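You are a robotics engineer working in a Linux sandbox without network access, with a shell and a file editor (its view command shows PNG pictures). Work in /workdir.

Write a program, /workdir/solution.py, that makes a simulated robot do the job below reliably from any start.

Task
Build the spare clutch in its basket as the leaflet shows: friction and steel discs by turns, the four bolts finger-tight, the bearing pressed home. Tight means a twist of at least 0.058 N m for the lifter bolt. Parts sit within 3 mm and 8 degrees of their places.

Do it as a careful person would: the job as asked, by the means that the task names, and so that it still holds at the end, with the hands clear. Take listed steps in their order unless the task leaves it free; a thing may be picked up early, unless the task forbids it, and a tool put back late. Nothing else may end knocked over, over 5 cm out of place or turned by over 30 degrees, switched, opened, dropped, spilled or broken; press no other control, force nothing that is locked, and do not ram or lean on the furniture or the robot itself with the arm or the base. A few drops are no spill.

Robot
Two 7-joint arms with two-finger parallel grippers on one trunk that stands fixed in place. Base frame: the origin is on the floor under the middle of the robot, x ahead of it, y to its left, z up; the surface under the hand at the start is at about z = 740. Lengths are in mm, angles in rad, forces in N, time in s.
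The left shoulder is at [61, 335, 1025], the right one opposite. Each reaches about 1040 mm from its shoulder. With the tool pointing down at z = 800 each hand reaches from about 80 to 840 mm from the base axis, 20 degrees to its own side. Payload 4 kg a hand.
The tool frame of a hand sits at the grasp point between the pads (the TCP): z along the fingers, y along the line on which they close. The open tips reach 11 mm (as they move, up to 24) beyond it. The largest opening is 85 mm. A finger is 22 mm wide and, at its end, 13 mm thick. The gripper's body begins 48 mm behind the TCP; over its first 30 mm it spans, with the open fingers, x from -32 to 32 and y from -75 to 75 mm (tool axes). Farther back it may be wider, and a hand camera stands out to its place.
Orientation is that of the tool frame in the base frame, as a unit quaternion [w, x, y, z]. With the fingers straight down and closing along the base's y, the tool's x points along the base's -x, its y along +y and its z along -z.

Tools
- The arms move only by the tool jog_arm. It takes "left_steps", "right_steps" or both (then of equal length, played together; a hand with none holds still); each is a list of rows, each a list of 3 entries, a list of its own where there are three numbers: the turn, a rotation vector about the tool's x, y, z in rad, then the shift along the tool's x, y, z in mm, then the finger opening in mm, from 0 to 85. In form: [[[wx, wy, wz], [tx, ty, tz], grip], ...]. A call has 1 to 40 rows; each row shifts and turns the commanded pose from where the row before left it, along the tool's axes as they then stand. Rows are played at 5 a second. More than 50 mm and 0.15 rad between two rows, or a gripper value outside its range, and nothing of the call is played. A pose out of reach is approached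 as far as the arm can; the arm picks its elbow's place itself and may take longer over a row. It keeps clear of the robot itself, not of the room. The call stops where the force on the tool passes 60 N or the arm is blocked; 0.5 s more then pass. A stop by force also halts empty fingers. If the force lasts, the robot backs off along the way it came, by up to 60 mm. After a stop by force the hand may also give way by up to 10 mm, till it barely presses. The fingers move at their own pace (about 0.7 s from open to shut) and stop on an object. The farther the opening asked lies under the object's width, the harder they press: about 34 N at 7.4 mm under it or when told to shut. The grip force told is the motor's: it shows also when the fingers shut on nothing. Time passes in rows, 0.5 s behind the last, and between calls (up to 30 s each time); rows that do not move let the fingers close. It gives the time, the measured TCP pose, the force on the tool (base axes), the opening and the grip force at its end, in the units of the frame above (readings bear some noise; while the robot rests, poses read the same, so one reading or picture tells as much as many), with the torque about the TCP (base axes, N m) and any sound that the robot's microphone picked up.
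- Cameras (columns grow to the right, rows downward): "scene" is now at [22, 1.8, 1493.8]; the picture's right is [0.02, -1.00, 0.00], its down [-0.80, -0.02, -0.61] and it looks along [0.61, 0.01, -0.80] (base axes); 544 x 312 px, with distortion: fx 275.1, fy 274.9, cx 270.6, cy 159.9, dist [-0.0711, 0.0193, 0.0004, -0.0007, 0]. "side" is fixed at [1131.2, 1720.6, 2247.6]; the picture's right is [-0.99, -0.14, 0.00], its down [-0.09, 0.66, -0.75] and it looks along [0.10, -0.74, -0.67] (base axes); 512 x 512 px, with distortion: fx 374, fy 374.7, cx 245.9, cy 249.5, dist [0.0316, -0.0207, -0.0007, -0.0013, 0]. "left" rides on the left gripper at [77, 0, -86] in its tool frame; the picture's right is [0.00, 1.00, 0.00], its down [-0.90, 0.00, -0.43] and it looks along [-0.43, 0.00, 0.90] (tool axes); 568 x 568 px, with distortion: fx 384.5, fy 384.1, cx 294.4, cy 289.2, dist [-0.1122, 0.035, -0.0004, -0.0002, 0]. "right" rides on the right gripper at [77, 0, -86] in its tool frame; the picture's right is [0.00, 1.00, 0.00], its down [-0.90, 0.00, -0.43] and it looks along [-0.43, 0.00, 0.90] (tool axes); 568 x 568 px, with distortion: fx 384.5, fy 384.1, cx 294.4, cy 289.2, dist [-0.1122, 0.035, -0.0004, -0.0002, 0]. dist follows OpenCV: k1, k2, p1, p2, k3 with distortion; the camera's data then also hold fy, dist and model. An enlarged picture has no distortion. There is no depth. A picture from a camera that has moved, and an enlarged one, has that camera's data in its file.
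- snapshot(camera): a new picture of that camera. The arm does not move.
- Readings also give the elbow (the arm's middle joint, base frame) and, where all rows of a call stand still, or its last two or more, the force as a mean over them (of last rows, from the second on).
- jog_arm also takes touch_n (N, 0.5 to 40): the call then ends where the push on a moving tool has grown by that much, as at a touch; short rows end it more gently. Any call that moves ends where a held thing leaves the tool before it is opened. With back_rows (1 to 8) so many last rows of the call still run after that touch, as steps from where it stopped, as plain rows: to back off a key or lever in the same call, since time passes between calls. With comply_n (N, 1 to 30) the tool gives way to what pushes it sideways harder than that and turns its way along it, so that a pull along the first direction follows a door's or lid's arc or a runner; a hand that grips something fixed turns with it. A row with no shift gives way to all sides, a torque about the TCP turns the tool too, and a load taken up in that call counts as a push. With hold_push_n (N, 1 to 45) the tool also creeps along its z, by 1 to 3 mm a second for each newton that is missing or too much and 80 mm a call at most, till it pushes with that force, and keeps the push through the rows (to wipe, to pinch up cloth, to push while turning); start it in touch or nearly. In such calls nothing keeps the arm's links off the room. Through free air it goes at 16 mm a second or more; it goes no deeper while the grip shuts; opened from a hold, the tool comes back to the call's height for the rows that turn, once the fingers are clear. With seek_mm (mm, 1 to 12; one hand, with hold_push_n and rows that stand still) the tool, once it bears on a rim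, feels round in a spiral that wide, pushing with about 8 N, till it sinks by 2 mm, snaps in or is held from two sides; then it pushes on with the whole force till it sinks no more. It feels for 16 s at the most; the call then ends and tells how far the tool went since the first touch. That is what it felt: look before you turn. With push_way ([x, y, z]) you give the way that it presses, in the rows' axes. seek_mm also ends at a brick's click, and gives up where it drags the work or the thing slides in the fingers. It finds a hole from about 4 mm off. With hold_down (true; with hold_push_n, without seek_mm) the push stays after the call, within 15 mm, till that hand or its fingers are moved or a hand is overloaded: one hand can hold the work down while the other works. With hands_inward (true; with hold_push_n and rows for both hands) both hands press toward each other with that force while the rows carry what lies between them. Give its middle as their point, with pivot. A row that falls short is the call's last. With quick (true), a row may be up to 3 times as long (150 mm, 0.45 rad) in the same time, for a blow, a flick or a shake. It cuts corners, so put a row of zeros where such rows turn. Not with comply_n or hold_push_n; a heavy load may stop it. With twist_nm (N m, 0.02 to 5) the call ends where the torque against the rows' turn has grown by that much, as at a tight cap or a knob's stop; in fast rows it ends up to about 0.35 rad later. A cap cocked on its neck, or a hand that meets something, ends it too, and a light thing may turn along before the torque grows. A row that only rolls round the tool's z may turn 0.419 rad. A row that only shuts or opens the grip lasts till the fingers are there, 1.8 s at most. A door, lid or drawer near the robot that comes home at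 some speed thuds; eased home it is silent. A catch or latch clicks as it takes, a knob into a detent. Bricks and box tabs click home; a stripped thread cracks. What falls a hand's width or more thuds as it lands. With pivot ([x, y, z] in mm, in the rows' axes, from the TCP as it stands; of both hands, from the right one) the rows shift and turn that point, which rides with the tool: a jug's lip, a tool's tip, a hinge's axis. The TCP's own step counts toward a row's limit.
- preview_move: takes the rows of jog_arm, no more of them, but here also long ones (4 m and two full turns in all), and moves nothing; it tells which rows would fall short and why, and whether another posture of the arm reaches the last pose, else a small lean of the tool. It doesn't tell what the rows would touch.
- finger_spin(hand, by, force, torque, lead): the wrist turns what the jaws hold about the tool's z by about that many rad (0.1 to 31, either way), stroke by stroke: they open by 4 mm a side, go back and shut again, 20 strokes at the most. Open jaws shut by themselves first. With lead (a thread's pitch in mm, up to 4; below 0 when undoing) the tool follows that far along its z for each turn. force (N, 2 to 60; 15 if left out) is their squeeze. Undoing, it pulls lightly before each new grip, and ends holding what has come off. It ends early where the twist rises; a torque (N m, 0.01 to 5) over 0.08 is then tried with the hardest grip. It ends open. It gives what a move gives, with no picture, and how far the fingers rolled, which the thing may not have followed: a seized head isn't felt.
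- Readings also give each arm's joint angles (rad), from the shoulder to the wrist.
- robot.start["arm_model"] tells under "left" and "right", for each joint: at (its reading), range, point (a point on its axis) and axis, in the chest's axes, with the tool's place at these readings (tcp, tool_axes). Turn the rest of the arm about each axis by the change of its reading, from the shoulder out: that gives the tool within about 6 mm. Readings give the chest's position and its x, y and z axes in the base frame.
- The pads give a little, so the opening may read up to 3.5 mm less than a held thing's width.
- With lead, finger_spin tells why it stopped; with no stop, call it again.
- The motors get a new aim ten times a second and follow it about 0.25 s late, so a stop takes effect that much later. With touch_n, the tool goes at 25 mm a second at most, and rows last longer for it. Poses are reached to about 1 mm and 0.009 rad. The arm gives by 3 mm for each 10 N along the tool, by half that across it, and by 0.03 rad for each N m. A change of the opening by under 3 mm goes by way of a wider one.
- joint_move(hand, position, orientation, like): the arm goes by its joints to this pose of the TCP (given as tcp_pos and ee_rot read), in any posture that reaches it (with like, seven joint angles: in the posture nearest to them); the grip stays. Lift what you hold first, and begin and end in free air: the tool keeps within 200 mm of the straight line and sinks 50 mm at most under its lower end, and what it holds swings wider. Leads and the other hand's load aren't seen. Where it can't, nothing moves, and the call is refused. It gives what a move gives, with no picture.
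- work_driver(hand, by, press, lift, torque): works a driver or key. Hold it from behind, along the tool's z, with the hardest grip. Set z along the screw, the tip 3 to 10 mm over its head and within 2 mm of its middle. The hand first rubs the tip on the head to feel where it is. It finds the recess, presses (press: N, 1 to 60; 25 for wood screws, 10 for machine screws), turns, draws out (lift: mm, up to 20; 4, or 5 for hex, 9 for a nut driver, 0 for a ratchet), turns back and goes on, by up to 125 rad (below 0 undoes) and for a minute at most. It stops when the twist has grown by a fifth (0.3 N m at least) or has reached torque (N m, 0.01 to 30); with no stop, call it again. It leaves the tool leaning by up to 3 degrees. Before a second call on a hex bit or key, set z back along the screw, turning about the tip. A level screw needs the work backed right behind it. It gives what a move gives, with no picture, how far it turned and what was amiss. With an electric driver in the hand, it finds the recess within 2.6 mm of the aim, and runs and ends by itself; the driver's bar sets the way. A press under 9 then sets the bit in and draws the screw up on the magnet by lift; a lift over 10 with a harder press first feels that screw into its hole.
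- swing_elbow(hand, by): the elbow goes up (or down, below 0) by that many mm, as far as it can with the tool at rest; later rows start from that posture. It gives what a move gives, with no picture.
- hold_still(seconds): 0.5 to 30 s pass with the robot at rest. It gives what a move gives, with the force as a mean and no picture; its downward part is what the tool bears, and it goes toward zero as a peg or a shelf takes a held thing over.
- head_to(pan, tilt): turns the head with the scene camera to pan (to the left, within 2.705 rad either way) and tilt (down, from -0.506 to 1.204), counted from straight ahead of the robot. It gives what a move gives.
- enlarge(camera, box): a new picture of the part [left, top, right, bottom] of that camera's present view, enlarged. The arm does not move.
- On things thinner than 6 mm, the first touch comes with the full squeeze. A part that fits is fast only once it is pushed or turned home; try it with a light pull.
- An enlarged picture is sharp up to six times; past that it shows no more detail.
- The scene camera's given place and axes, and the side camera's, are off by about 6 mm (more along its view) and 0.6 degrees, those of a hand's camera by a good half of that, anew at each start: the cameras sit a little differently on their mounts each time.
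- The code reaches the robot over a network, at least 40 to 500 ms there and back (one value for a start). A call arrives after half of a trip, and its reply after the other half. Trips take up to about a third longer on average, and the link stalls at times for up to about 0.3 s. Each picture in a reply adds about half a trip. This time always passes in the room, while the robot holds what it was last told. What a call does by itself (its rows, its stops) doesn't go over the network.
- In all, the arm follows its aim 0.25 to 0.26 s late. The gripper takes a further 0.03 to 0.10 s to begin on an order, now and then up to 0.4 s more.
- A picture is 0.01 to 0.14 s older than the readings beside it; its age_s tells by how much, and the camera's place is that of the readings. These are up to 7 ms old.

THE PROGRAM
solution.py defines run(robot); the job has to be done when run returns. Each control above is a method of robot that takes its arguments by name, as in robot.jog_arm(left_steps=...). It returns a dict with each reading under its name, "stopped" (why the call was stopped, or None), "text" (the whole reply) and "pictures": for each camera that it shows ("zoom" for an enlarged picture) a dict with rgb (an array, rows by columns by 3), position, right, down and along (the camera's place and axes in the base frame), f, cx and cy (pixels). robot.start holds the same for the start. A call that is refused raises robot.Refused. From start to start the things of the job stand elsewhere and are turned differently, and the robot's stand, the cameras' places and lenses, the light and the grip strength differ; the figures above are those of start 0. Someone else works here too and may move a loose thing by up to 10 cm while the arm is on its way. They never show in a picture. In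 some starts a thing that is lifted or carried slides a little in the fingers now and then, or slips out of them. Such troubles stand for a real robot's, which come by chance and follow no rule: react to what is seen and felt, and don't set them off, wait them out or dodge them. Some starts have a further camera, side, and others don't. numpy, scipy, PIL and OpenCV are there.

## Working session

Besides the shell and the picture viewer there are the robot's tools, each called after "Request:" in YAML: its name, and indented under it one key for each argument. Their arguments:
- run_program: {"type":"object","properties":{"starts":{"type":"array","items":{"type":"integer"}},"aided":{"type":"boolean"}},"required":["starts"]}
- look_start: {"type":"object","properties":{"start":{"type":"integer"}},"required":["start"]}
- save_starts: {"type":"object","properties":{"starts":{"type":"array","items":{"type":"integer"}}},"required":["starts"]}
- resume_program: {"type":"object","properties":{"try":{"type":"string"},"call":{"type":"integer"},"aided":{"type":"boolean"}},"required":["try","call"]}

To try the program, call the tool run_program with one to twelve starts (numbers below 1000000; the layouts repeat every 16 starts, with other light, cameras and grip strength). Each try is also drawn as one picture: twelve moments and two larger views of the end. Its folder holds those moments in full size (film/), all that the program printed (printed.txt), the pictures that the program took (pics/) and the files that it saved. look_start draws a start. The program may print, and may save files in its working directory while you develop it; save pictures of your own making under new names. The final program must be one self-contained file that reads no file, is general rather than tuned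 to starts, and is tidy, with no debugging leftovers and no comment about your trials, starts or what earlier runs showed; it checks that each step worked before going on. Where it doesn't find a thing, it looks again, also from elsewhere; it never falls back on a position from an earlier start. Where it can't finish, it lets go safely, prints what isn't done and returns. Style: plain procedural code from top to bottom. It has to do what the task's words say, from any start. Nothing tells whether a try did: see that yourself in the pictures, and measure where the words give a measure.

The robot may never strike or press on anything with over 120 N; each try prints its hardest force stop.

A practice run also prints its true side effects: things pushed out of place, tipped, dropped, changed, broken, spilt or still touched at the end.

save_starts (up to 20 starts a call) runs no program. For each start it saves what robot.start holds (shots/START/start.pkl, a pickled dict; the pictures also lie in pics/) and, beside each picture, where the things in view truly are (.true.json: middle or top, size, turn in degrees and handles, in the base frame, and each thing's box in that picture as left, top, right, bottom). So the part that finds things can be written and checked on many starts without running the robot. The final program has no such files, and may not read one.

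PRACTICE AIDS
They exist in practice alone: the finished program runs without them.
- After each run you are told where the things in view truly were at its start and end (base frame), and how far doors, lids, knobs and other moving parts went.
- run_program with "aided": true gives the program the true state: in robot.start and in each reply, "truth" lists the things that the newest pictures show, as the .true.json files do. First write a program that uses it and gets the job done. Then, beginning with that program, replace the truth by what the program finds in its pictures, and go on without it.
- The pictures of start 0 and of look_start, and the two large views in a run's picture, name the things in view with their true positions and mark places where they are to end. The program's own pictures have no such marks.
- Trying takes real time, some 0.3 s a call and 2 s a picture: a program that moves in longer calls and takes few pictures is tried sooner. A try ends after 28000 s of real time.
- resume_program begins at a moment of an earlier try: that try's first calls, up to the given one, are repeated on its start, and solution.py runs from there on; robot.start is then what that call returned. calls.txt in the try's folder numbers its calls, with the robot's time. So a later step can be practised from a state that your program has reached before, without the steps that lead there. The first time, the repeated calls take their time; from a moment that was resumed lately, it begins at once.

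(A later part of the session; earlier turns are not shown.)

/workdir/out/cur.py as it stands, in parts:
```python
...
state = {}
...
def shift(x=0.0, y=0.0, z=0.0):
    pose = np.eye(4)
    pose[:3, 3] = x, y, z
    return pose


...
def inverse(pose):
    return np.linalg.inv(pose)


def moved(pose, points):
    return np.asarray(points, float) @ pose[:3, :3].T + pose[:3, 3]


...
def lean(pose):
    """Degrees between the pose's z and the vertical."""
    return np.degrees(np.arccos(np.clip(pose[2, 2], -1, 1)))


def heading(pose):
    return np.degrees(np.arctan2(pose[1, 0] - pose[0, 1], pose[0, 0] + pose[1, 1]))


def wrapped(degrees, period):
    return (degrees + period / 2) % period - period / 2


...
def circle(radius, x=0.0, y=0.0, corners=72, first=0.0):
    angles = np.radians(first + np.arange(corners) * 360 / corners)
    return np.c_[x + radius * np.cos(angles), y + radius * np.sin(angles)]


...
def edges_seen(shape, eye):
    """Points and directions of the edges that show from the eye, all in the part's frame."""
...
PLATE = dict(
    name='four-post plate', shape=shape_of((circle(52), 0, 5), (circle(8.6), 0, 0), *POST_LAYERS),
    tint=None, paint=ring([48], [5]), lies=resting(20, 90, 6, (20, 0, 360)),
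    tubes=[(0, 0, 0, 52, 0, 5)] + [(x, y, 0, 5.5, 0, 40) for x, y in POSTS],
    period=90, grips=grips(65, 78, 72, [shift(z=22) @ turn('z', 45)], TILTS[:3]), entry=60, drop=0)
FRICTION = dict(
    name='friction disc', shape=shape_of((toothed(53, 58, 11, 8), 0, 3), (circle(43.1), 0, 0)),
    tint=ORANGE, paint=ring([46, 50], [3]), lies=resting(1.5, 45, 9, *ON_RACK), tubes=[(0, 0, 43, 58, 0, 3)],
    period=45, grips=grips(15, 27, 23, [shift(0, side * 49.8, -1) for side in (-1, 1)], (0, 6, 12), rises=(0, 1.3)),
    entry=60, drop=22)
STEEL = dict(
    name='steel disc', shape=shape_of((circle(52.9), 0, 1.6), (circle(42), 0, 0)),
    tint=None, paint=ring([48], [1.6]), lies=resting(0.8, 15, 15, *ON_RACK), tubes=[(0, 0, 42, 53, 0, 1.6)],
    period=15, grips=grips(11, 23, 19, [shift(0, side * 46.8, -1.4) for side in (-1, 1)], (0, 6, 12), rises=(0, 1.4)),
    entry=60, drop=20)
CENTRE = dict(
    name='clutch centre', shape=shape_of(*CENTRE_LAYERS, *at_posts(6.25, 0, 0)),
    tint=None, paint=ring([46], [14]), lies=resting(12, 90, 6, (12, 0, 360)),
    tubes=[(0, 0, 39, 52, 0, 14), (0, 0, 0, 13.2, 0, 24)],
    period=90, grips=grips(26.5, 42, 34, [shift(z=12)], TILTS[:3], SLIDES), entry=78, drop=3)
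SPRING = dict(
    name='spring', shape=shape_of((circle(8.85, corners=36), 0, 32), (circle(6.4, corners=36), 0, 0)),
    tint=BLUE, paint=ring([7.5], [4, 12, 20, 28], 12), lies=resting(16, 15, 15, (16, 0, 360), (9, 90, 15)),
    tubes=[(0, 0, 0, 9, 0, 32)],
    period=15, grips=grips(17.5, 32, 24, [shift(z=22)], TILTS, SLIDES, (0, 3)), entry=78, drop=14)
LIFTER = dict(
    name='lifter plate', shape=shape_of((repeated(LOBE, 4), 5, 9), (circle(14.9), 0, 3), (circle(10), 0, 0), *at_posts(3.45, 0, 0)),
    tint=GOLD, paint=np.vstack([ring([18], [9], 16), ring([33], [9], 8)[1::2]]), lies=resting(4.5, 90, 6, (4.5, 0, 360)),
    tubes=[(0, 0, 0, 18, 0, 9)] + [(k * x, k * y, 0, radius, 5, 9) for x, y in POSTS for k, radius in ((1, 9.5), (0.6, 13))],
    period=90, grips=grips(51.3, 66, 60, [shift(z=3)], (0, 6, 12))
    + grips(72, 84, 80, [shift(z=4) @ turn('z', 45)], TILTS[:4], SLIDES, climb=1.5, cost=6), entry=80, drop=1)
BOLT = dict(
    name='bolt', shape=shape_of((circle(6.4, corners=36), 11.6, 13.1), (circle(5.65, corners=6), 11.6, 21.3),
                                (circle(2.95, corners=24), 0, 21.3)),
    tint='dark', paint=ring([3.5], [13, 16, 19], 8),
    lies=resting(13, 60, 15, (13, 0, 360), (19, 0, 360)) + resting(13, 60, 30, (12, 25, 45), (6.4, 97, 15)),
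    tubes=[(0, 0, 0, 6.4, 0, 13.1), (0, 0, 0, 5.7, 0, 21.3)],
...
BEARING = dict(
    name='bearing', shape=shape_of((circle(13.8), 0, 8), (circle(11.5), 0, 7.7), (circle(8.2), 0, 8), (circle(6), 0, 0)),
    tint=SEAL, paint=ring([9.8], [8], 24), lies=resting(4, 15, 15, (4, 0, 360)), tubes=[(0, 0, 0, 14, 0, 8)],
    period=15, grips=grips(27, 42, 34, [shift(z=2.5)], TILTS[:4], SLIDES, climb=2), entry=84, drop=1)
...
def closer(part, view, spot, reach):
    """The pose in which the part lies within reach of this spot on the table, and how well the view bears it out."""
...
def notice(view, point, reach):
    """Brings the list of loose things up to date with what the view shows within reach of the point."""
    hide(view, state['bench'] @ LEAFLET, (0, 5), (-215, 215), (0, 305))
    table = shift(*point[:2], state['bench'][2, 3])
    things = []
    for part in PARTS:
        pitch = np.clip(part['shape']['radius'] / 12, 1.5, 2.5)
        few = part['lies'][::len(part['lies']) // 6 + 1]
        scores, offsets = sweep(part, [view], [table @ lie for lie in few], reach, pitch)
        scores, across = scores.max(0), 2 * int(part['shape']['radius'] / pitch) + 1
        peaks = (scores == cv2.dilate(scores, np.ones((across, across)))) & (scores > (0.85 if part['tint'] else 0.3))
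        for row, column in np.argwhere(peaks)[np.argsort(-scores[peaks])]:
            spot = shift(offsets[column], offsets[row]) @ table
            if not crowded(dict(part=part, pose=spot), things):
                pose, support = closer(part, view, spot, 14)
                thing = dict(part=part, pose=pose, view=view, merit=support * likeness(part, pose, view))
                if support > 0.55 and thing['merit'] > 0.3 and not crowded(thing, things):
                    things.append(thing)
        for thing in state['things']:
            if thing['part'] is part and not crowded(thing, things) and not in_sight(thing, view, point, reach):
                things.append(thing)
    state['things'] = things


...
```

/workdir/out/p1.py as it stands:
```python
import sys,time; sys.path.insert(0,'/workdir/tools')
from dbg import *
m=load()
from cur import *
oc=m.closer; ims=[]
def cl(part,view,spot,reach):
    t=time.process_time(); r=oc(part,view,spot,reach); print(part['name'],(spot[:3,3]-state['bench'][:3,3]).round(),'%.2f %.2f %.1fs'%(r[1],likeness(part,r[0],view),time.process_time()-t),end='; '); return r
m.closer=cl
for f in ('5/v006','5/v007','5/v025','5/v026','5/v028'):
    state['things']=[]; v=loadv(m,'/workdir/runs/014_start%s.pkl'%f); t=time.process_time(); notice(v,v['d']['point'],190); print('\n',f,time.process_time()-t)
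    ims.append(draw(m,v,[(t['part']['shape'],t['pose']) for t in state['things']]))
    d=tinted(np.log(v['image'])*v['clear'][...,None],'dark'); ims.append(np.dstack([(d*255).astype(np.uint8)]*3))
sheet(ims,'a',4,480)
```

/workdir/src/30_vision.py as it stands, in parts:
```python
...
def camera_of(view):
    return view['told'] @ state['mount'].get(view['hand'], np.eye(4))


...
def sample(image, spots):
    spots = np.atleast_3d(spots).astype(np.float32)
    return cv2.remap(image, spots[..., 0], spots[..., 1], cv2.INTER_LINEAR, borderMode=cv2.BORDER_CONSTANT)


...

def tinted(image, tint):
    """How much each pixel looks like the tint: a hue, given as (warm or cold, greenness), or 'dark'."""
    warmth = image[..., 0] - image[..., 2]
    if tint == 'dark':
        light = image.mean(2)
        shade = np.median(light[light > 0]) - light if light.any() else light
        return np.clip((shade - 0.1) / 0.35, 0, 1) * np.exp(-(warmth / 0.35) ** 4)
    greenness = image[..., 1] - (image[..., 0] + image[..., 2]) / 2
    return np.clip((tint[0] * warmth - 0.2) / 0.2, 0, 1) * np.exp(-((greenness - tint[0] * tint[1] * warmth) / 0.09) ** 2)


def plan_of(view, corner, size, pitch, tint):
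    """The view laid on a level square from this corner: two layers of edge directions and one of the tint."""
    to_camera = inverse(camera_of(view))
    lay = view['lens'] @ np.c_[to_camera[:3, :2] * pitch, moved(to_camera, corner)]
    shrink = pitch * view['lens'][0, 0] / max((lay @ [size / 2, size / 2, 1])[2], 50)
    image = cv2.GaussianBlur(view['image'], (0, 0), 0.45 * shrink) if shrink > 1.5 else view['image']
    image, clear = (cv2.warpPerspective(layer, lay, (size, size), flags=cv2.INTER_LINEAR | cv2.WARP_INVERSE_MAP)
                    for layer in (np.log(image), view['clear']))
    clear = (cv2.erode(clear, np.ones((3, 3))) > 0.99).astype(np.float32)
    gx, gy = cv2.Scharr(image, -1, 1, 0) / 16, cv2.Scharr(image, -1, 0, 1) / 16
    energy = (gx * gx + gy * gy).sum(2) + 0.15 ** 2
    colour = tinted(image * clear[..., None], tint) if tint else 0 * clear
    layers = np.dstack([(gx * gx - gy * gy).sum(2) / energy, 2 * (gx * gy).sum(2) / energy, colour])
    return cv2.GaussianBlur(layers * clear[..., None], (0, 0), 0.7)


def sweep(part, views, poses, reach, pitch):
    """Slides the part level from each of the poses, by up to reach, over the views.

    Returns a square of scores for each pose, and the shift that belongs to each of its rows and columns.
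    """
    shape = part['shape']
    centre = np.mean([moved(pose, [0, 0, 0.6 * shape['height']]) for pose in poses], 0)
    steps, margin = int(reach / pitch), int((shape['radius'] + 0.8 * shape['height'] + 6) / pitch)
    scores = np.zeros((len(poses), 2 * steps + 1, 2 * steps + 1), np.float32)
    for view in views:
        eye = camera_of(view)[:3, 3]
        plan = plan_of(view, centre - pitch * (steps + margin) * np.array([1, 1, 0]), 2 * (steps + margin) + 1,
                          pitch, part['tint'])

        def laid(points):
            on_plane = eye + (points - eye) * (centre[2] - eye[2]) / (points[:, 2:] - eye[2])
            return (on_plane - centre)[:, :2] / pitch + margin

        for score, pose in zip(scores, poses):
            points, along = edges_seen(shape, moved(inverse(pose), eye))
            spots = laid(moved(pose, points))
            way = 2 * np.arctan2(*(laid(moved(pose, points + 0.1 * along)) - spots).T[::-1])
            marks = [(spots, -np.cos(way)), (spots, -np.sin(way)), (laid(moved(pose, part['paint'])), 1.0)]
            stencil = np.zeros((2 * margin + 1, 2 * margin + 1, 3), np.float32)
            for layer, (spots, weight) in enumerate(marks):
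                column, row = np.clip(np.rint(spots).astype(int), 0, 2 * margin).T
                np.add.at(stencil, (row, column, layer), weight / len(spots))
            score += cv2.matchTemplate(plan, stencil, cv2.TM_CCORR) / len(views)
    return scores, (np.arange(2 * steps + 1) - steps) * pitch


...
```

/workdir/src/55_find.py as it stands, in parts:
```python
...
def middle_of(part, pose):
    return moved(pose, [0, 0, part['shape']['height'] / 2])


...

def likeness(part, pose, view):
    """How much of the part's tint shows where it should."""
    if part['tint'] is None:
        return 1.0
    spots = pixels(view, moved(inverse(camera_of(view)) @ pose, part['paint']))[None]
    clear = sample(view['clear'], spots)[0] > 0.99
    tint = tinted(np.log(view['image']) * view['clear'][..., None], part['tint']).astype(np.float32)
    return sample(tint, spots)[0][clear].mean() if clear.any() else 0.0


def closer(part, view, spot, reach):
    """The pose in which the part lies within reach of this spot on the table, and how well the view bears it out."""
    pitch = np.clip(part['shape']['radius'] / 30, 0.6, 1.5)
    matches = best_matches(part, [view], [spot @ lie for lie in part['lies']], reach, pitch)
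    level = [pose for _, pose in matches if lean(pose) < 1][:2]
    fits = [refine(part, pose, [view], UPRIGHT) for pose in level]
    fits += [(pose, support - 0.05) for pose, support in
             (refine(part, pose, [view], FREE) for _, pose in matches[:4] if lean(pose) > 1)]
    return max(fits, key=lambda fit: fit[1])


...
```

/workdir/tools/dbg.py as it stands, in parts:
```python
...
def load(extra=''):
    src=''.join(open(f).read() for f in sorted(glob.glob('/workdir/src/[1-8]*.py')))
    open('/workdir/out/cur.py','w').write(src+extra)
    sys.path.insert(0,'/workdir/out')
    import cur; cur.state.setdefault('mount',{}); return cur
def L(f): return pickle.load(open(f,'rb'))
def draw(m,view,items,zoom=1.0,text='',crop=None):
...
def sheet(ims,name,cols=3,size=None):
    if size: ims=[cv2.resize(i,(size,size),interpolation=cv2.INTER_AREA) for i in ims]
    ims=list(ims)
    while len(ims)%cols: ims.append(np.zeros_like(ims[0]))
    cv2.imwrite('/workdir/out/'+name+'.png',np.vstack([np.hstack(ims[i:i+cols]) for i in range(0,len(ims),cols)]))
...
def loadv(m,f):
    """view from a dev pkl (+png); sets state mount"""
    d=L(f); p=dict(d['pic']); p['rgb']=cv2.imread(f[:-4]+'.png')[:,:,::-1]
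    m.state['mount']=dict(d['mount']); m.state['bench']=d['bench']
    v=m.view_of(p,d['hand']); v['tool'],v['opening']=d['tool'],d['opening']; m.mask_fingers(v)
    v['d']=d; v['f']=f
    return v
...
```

View /workdir/out/a.png

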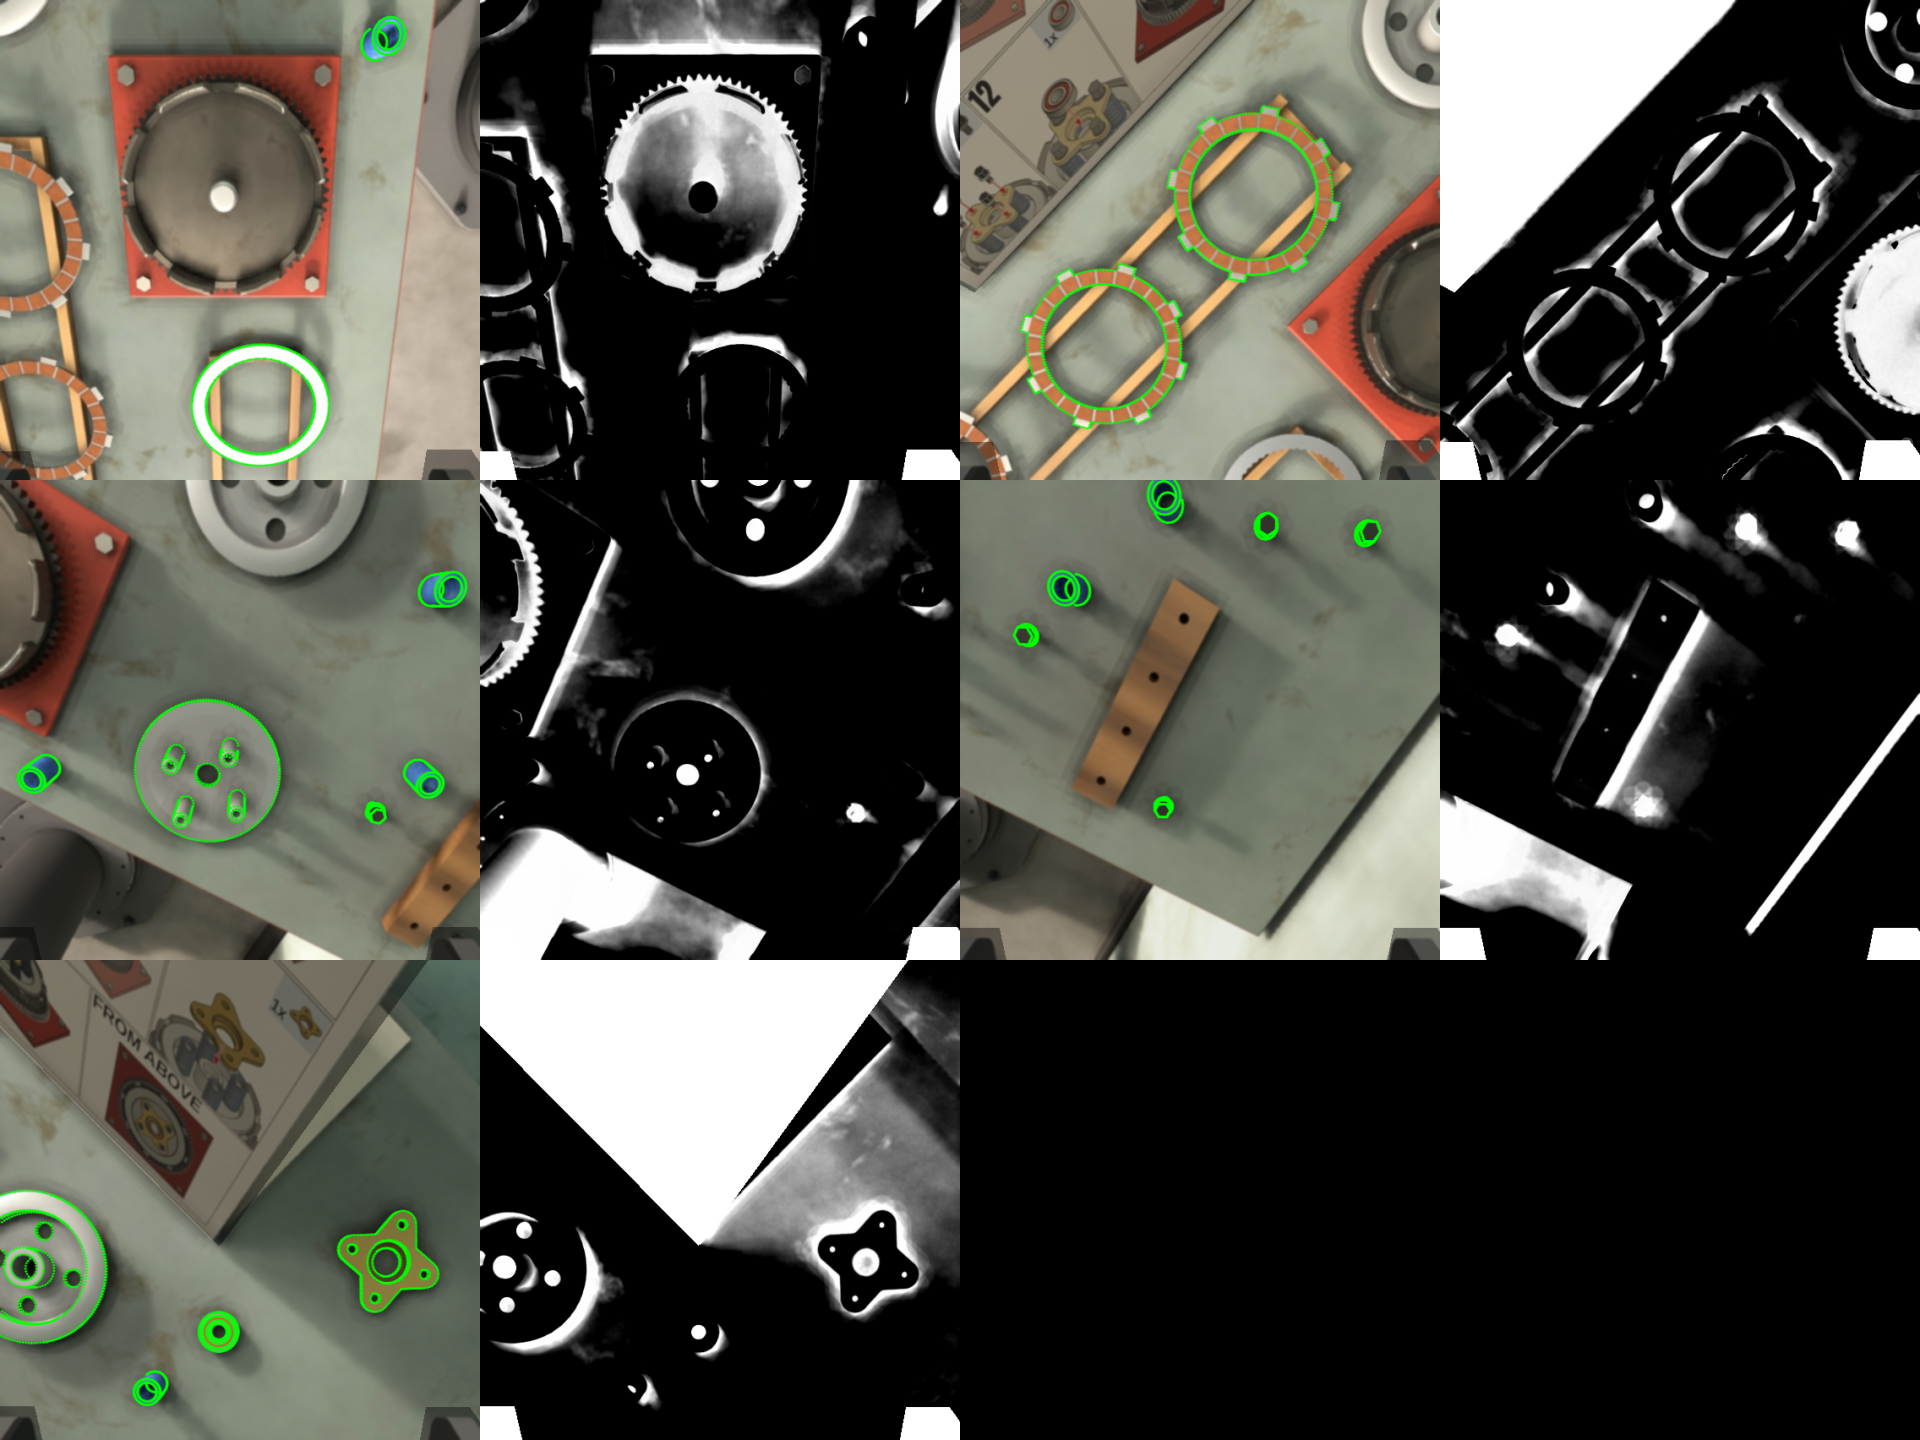

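```bash
cd /workdir && python - <<'E'
p='src/30_vision.py'; s=open(p).read()
old=s[s.index("def tinted"):s.index("def plan_of")]
new='''def tinted(image, tint, pitch):
    """How much each pixel looks like the tint: a hue, given as (warm or cold, greenness), or a small 'dark' spot."""
    warmth = image[..., 0] - image[..., 2]
    if tint == 'dark':
        light, half = image.mean(2), int(14 / pitch)
        ends = np.rint(circle(half, half, half, 12)).astype(int).tolist()
        lines = [cv2.line(np.zeros((2 * half + 1,) * 2, np.uint8), a, b, 1) for a, b in zip(ends, ends[6:])]
        shade = np.min([cv2.morphologyEx(light, cv2.MORPH_BLACKHAT, line) for line in lines], 0)
        return np.clip((shade - 0.05) / 0.25, 0, 1) * np.exp(-(warmth / 0.4) ** 4)
    greenness = image[..., 1] - (image[..., 0] + image[..., 2]) / 2
    return np.clip((tint[0] * warmth - 0.2) / 0.2, 0, 1) * np.exp(-((greenness - tint[0] * tint[1] * warmth) / 0.09) ** 2)


'''
s=s.replace(old,new).replace("tinted(image * clear[..., None], tint)","tinted(image, tint, pitch)")
open(p,'w').write(s)
p='src/55_find.py'; s=open(p).read()
old=s[s.index("def likeness"):s.index("def closer")]
new='''def likeness(part, pose, view):
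    """How much of the part's tint shows where it should."""
    if part['tint'] is None:
        return 1.0
    middle, margin = middle_of(part, pose), int(part['shape']['radius']) + 35
    plan = plan_of(view, middle - [margin, margin, 0], 2 * margin + 1, 1, part['tint'])
    return sample(plan, on_level(view, moved(pose, part['paint']), middle)[None] + margin)[..., 2].mean()


'''
s=s.replace(old,new); open(p,'w').write(s)
p='src/30_vision.py'; s=open(p).read()
s=s.replace('''def sweep(''','''def on_level(view, points, centre):
    """Where the camera sees the points on the level plane through the centre, counted from there."""
    eye = camera_of(view)[:3, 3]
    return (eye + (points - eye) * (centre[2] - eye[2]) / (points[:, 2:] - eye[2]) - centre)[:, :2]


def sweep(''')
old=s[s.index("        eye = camera_of(view)[:3, 3]\n        plan ="):s.index("            stencil = np.zeros")]
new='''        plan = plan_of(view, centre - pitch * (steps + margin) * np.array([1, 1, 0]), 2 * (steps + margin) + 1,
                       pitch, part['tint'])
        for score, pose in zip(scores, poses):
            points, along = edges_seen(shape, (inverse(pose) @ camera_of(view))[:3, 3])
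            spots, ahead, paint = (on_level(view, moved(pose, marks), centre) / pitch + margin
                                   for marks in (points, points + 0.1 * along, part['paint']))
            way = 2 * np.arctan2(*(ahead - spots).T[::-1])
            marks = [(spots, -np.cos(way)), (spots, -np.sin(way)), (paint, 1.0)]
'''
s=s.replace(old,new); open(p,'w').write(s)
E
sed -i "s/^    d=tinted.*//" out/p1.py; export OMP_NUM_THREADS=1 OPENBLAS_NUM_THREADS=1; python out/p1.py;  (timeout 500 python out/det.py 0 1 2 3 5 > out/d0.txt 2>&1 &) ; sleep 2; timeout 500 python out/det.py 6 8 10 12 14 15 > out/d1.txt 2>&1; cat out/d0.txt out/d1.txt
```

```text
clutch centre [-25. 160.   0.] 0.35 1.00 0.3s; four-post plate [-27. 150.   0.] 0.31 1.00 0.3s; steel disc [-22. 163.   0.] 0.89 1.00 0.3s; spring [-95. -84.   0.] 0.68 0.90 0.5s; bolt [107. -12.   0.] 0.41 0.55 0.9s; bolt [113. 139.   0.] 0.34 0.38 0.6s; 
 5/v006 4.095448931
clutch centre [148.  29.   0.] 0.27 1.00 0.2s; clutch centre [150. 177.   0.] 0.26 1.00 0.2s; friction disc [150.  29.   0.] 0.80 0.98 0.6s; friction disc [150. 177.   0.] 0.85 0.97 0.5s; bolt [ 125. -108.    0.] 0.50 0.97 0.6s; bolt [  6. 112.   0.] 0.39 0.62 0.6s; 
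 5/v007 3.5778305130000003
clutch centre [ -38. -185.    0.] 0.28 1.00 0.3s; four-post plate [ -35. -185.    0.] 0.76 1.00 0.3s; steel disc [ 135. -145.    0.] 0.54 1.00 0.3s; spring [  39. -325.    0.] 0.73 0.97 0.4s; spring [-99. -78.   0.] 0.75 0.97 0.4s; spring [ 144. -258.    0.] 0.62 0.97 0.3s; bolt [ 117. -148.    0.] 0.53 1.00 0.5s; bolt [   2. -306.    0.] 0.68 0.99 0.5s; bolt [-88. -96.   0.] 0.37 0.68 0.6s; 
 5/v025 4.489776495999999
spring [  39. -313.    0.] 0.78 0.96 0.3s; spring [ 110. -345.    0.] 0.77 0.90 0.3s; bolt [ 156. -456.    0.] 0.69 1.00 0.5s; bolt [ 128. -403.    0.] 0.69 0.99 0.5s; bolt [ -57. -433.    0.] 0.63 0.97 0.5s; bolt [   2. -303.    0.] 0.75 0.97 0.5s; bolt [  41. -331.    0.] 0.26 0.75 0.7s; 
 5/v026 4.092199823000001
clutch centre [ 142. -135.    0.] 0.77 1.00 0.4s; clutch centre [ 317. -305.    0.] 0.18 1.00 0.4s; lifter plate [ 317. -308.    0.] 0.84 0.97 0.3s; spring [ 135. -254.    0.] 0.76 0.97 0.4s; bearing [ 199. -260.    0.] 0.89 0.94 0.1s; bolt [ 141. -267.    0.] 0.45 0.87 0.9s; 
 5/v028 3.340453543999999
/workdir/out/cur.py:358: RuntimeWarning: overflow encountered in divide
  return np.clip((shade - 0.05) / 0.25, 0, 1) * np.exp(-(warmth / 0.4) ** 4)
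0 23s [1, 1, 3, 2, 1, 4, 1, 4] min merit 0.52
    v007 FALSE bolt [ 148. -113.   10.] m0.31 l28
1 29s [1, 1, 3, 2, 1, 4, 1, 4] min merit 0.44
    v006 FALSE steel disc [150.  29.  13.] m0.69 l0
    v025 MISS bolt [ -59. -361.   -0.]
2 43s [1, 1, 3, 2, 1, 4, 1, 4] min merit 0.45
3 34s [1, 1, 3, 2, 1, 4, 1, 4] min merit 0.52
5 42s [1, 1, 3, 2, 1, 4, 1, 4] min merit 0.54
/workdir/out/cur.py:358: RuntimeWarning: overflow encountered in divide
  return np.clip((shade - 0.05) / 0.25, 0, 1) * np.exp(-(warmth / 0.4) ** 4)
6 24s [1, 1, 3, 2, 1, 4, 1, 4] min merit 0.47
    v006 FALSE steel disc [  89. -163.    1.] m0.63 l0
8 33s [1, 1, 3, 2, 1, 4, 1, 4] min merit 0.58
10 34s [1, 1, 3, 2, 1, 4, 1, 4] min merit 0.47
12 34s [1, 1, 3, 2, 1, 4, 1, 4] min merit 0.46
14 33s [1, 1, 3, 2, 1, 4, 1, 4] min merit 0.49
    v026 MISS bolt [  65. -404.    5.]
15 29s [1, 1, 3, 2, 1, 4, 1, 2] min merit 0.59/workdir/out/cur.py:358: RuntimeWarning: overflow encountered in divide
  return np.clip((shade - 0.05) / 0.25, 0, 1) * np.exp(-(warmth / 0.4) ** 4)
```

```bash
cd /workdir && sed -i "s/cv2.MORPH_BLACKHAT, line) for line in lines\]/cv2.MORPH_BLACKHAT, line, borderType=cv2.BORDER_REPLICATE) for line in lines]/" src/30_vision.py && sed -i "s#for f in ('5/v006.*#for f in sys.argv[1:]:#" out/p1.py && python out/p1.py 15/v025 15/v026 15/v027 2/v025; grep -n "bolt" runs/014_start15/log.txt | cut -c1-100
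```

```text
four-post plate [ -28. -200.    0.] 0.76 1.00 0.4s; spring [ -39. -109.    0.] 0.80 0.88 0.5s; bearing [ 123. -246.    0.] 0.80 0.94 0.1s; bolt [ -12. -294.    0.] 0.70 1.00 0.9s; 
 15/v025 3.009024949
bolt [ -48. -463.    0.] 0.68 1.00 0.9s; bolt [ -12. -294.    0.] 0.72 0.97 0.8s; bolt [ 167. -465.    0.] 0.35 0.62 1.1s; 
 15/v026 3.9500682549999997
lifter plate [ 178. -379.    0.] 0.88 0.79 0.3s; spring [ 174. -452.    0.] 0.77 0.92 0.6s; spring [ 283. -269.    0.] 0.83 0.85 0.5s; bolt [ 118. -305.    0.] 0.57 0.47 0.8s; 
 15/v027 3.4627664329999988
clutch centre [ 138. -165.    0.] 0.84 1.00 0.4s; four-post plate [  -2. -175.    0.] 0.81 1.00 0.4s; spring [ -59. -326.    0.] 0.77 0.93 0.6s; spring [  77. -266.    0.] 0.76 0.88 0.6s; spring [-103.  -71.    0.] 0.82 0.74 0.6s; bolt [  26. -283.    0.] 0.74 1.00 0.8s; bolt [ 113. -260.    0.] 0.71 1.00 0.7s; bolt [-115. -245.    0.] 0.66 0.91 0.8s; bolt [ -56. -359.    0.] 0.39 0.68 0.8s; 
 2/v025 6.879513372
66:  60 pic v029 ('lifter bolt', [438.0, -392.0, 751.0], 79.0, 0, [740.0, 761.0])
68:  62 pic v030 ('lifter bolt', [438.0, -392.0, 751.0], 79.0, 0, [740.0, 761.0])
74:  68 pic v033 ('lifter bolt', [550.0, -334.0, 756.0], -162.0, 4, [745.0, 768.0])
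76:  70 pic v034 ('lifter bolt', [550.0, -334.0, 756.0], -162.0, 4, [745.0, 768.0])
82:  76 pic v037 ('lifter bolt', [603.0, -233.0, 751.0], 48.0, 0, [740.0, 761.0])
84:  78 pic v038 ('lifter bolt', [603.0, -233.0, 751.0], 48.0, 0, [740.0, 761.0])
86:  80 pic v039 ('lifter bolt', [473.0, -223.0, 751.0], -43.0, 0, [740.0, 761.0])
88:  82 pic v040 ('lifter bolt', [473.0, -223.0, 751.0], -43.0, 0, [740.0, 761.0])
```

View /workdir/out/a.png

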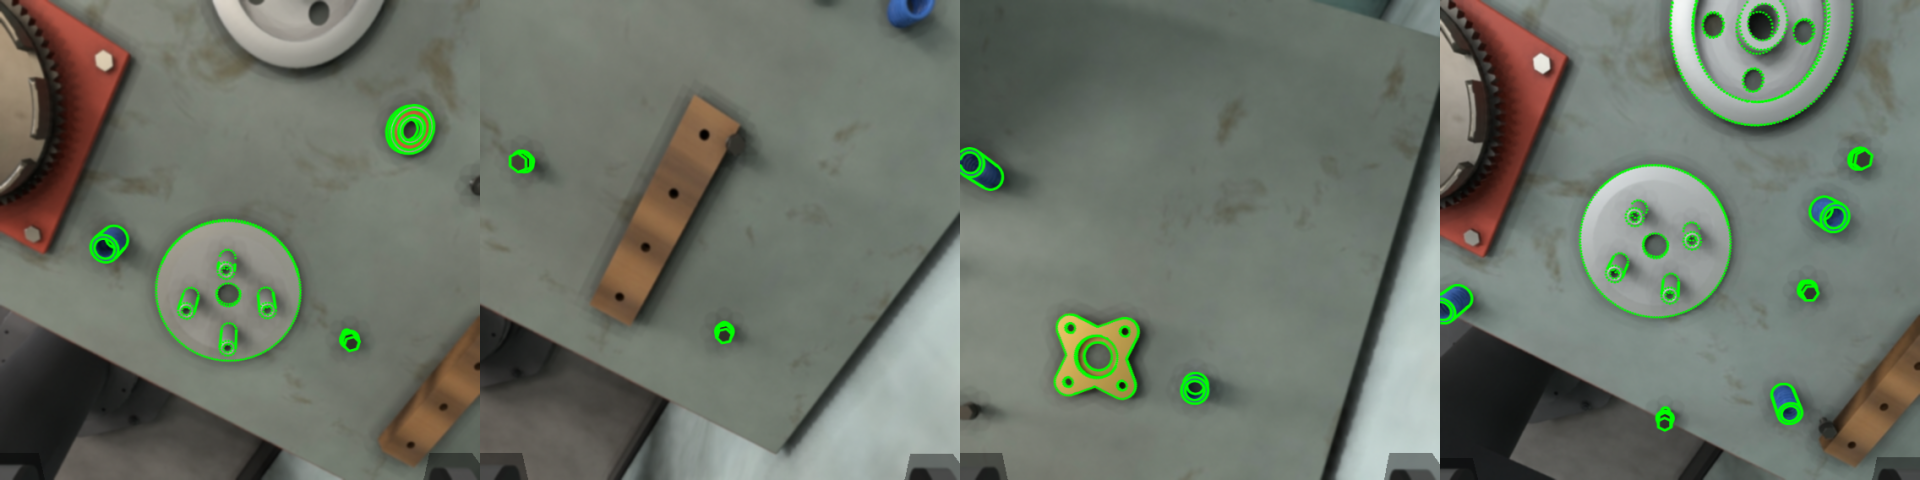

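```bash
cd /workdir && sed -i "s/light, half = image.mean(2), int(14 \/ pitch)/light, half = image.max(2), int(14 \/ pitch)/; s/(0.85 if part\['tint'\] else 0.3)/(0.75 if part['tint'] else 0.3)/" src/30_vision.py src/55_find.py && cat > out/close.py <<'E'
import sys,time; sys.path.insert(0,'/workdir/tools')
from dbg import *
m=load()
from cur import *
NM={'four-post plate':PLATE,'friction disc':FRICTION,'plain steel disc':STEEL,'clutch centre':CENTRE,'lifter plate':LIFTER,'clutch spring':SPRING,'lifter bolt':BOLT,'orange ball bearing':BEARING}
rng=np.random.default_rng(0); R={}; ims=[]
for f in sorted(glob.glob('/workdir/runs/014_start*/v*.pkl')):
    t=L(f)['tag']
    if not isinstance(t,tuple) or not any(k in t[0] for k in sys.argv[1:]): continue
    part=NM[t[0]]
    if part is not BOLT and t[3]==0 and rng.random()<0.6: continue
    v=loadv(m,f); pose,sup=closer(part,v,shift(t[1][0]+3,t[1][1]-2,state['bench'][2,3]),10); mid=middle_of(part,pose)
    e=np.r_[mid-t[1],wrapped(heading(pose)-t[2],part['period']) if part['period']>15 else 0,lean(pose)-t[3],sup,likeness(part,pose,v)]
    R.setdefault(t[0],[]).append(e)
    if np.abs(e[:2]).max()>2 or abs(e[2])>2 or abs(e[3])>5 or abs(e[4])>3 or sup<0.55 or sup*e[-1]<0.3:
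        print(f[-18:-4],t[0],e); ims.append(draw(m,v,[(part['shape'],pose)],1,f[-18:-4],crop=300))
for k,E in R.items():
    E=np.array(E); print(k,len(E),'mean',E.mean(0),'sd',E.std(0),'min',E.min(0)[-2:])
if ims: sheet(ims[:24],'c_'+sys.argv[1],6)
E
export OMP_NUM_THREADS=1 OPENBLAS_NUM_THREADS=1; (python out/close.py bolt > out/d0.txt 2>&1 &); sleep 2; python out/close.py disc plate centre spring; sleep 30; cat out/d0.txt; python out/p1.py 15/v026 15/v027 2/v025
```

```text
14_start0/v016 friction disc [ -0.24  -0.77   0.56 -11.77   0.05   0.6    0.89]
14_start0/v019 plain steel disc [-0.24 -0.35 -0.57  0.   -0.22  0.55  1.  ]
14_start1/v018 friction disc [ -0.4    1.13   0.39 -11.75   0.05   0.69   0.93]
4_start12/v013 plain steel disc [ 0.04 -1.71 -0.16  0.    0.16  0.51  1.  ]
4_start14/v010 friction disc [-0.29  0.98  0.27 22.44  0.02  0.62  0.71]
14_start2/v010 friction disc [ 0.83 -0.88  0.54 11.27  0.06  0.61  0.78]
14_start3/v010 friction disc [ 0.33  0.77  0.19 11.65  0.04  0.61  0.8 ]
14_start3/v040 clutch spring [-0.86 -1.57  0.63  0.    0.09  0.53  0.9 ]
14_start6/v013 plain steel disc [ 1.34  0.15 -0.01  0.    1.04  0.52  1.  ]
14_start8/v016 friction disc [ -0.27  -0.46   0.65 -11.84   0.06   0.64   0.83]
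friction disc 37 mean [-0.43  0.02  0.37  0.32  0.09  0.71  0.93] sd [0.49 0.88 0.43 5.71 0.19 0.06 0.06] min [0.59 0.71]
plain steel disc 31 mean [-0.    0.11 -0.43  0.    0.1   0.6   1.  ] sd [0.79 0.95 0.49 0.   0.31 0.04 0.  ] min [0.51 1.  ]
clutch spring 35 mean [-0.01  0.19  0.27  0.    0.04  0.65  0.92] sd [0.75 0.7  0.26 0.   0.03 0.04 0.03] min [0.53 0.81]
lifter plate 6 mean [-0.28 -0.21  0.33 -0.14  0.09  0.77  0.84] sd [0.56 0.29 0.23 0.12 0.03 0.02 0.14] min [0.73 0.6 ]
clutch centre 10 mean [-0.26 -0.23  0.04  0.06  0.04  0.71  1.  ] sd [0.39 0.5  0.24 0.28 0.02 0.02 0.  ] min [0.68 1.  ]
four-post plate 9 mean [ 0.03  0.02  0.11 -0.23  0.04  0.73  1.  ] sd [0.59 0.43 0.25 0.38 0.02 0.04 0.  ] min [0.67 1.  ]
14_start1/v029 lifter bolt [0.05 1.95 6.22 2.09 0.01 0.67 0.99]
14_start1/v031 lifter bolt [ 2.1   2.08  6.23 -0.42  0.02  0.71  0.98]
14_start1/v032 lifter bolt [-0.71 -2.36  6.23 -0.49  0.01  0.61  0.66]
14_start1/v041 lifter bolt [-2.36  0.87  6.24  0.7   0.01  0.6   0.98]
14_start1/v045 lifter bolt [-2.42  0.77  6.22  0.45  0.02  0.7   1.  ]
4_start10/v041 lifter bolt [-0.78  2.2   6.17 -0.36  0.01  0.6   1.  ]
4_start12/v036 lifter bolt [-3.42  1.01 -5.83 -2.23  0.01  0.66  0.92]
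4_start12/v045 lifter bolt [-2.18 -0.39  6.12  1.88  0.01  0.66  1.  ]
4_start14/v033 lifter bolt [ 1.6   0.67  5.78 -0.18  0.01  0.69  1.  ]
4_start14/v039 lifter bolt [-0.13  2.46  5.79 -1.41  0.02  0.64  1.  ]
4_start14/v041 lifter bolt [ 1.37 -1.7   5.81 -1.88  0.01  0.61  0.93]
4_start15/v033 lifter bolt [ 0.43 -0.83  1.04  1.63 -3.98  0.7   0.68]
4_start15/v034 lifter bolt [ -0.45  -0.54  -4.94 -18.03  -4.     0.3    0.54]
4_start15/v037 lifter bolt [3.15 0.05 6.02 1.94 0.01 0.56 1.  ]
4_start15/v039 lifter bolt [-0.49 -0.13  0.06 -0.35  0.01  0.77  0.34]
14_start2/v037 lifter bolt [ 0.46 -2.02  5.8   0.37  0.01  0.58  0.34]
14_start2/v041 lifter bolt [-0.18 -0.87 -0.2  -2.07  0.01  0.76  0.37]
14_start2/v044 lifter bolt [-2.09 -2.19 -0.24  7.17 23.32  0.34  0.83]
14_start3/v033 lifter bolt [ 1.36 -2.36  6.35  0.36  0.02  0.71  0.87]
14_start3/v036 lifter bolt [ 0.06  0.87  0.37 -0.6   0.02  0.73  0.36]
14_start5/v029 lifter bolt [1.77 1.64 5.99 0.51 0.02 0.6  0.99]
14_start5/v031 lifter bolt [ -1.95  -3.51   6.01 -17.46   0.01   0.52   0.63]
14_start5/v033 lifter bolt [ 1.1   2.5   5.98 -0.08  0.02  0.63  0.99]
14_start5/v034 lifter bolt [ -0.2   -0.85   0.01 -20.12   0.     0.5    0.54]
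14_start5/v041 lifter bolt [-0.15 -1.85  6.   -1.25  0.01  0.61  0.65]
14_start6/v033 lifter bolt [ 2.71 -0.03  6.25  0.89  0.03  0.72  0.97]
14_start6/v036 lifter bolt [2.8  0.16 6.28 3.19 0.   0.59 0.97]
14_start6/v039 lifter bolt [ -3.21  -2.55   1.29   1.16 -27.99   0.38   0.83]
14_start8/v031 lifter bolt [-3.2   0.61  5.59  1.9   0.01  0.55  1.  ]
lifter bolt 88 mean [-0.04 -0.11  1.3  -0.23 -0.16  0.69  0.88] sd [1.13 1.04 2.72 3.82 3.93 0.09 0.19] min [0.3  0.34]
bolt [ -48. -463.    0.] 0.68 1.00 0.9s; bolt [ -12. -294.    0.] 0.72 0.95 0.8s; bolt [ 167. -465.    0.] 0.35 0.69 1.0s; bolt [ 174. -468.    0.] 0.35 0.69 1.1s; 
 15/v026 5.044653324
lifter plate [ 178. -379.    0.] 0.88 0.79 0.3s; spring [ 174. -452.    0.] 0.77 0.92 0.5s; spring [ 283. -269.    0.] 0.83 0.85 0.5s; bolt [ 118. -305.    0.] 0.57 0.49 0.8s; bolt [ 175. -467.    0.] 0.64 0.50 1.1s; bolt [ 277. -290.    0.] 0.34 0.49 1.0s; bolt [ 169. -409.    0.] 0.40 0.12 1.1s; 
 15/v027 6.4331426039999995
clutch centre [ 138. -165.    0.] 0.84 1.00 0.4s; four-post plate [  -2. -175.    0.] 0.81 1.00 0.4s; spring [ -59. -326.    0.] 0.77 0.93 0.4s; spring [  77. -266.    0.] 0.76 0.88 0.4s; spring [-103.  -71.    0.] 0.82 0.74 0.5s; bolt [  26. -283.    0.] 0.74 1.00 0.9s; bolt [ 113. -260.    0.] 0.71 1.00 0.7s; bolt [-115. -245.    0.] 0.66 0.90 0.7s; bolt [ -56. -359.    0.] 0.64 0.70 0.6s; bolt [-104.  -82.    0.] 0.35 0.54 0.6s; 
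 2/v025 6.953943666000001
```

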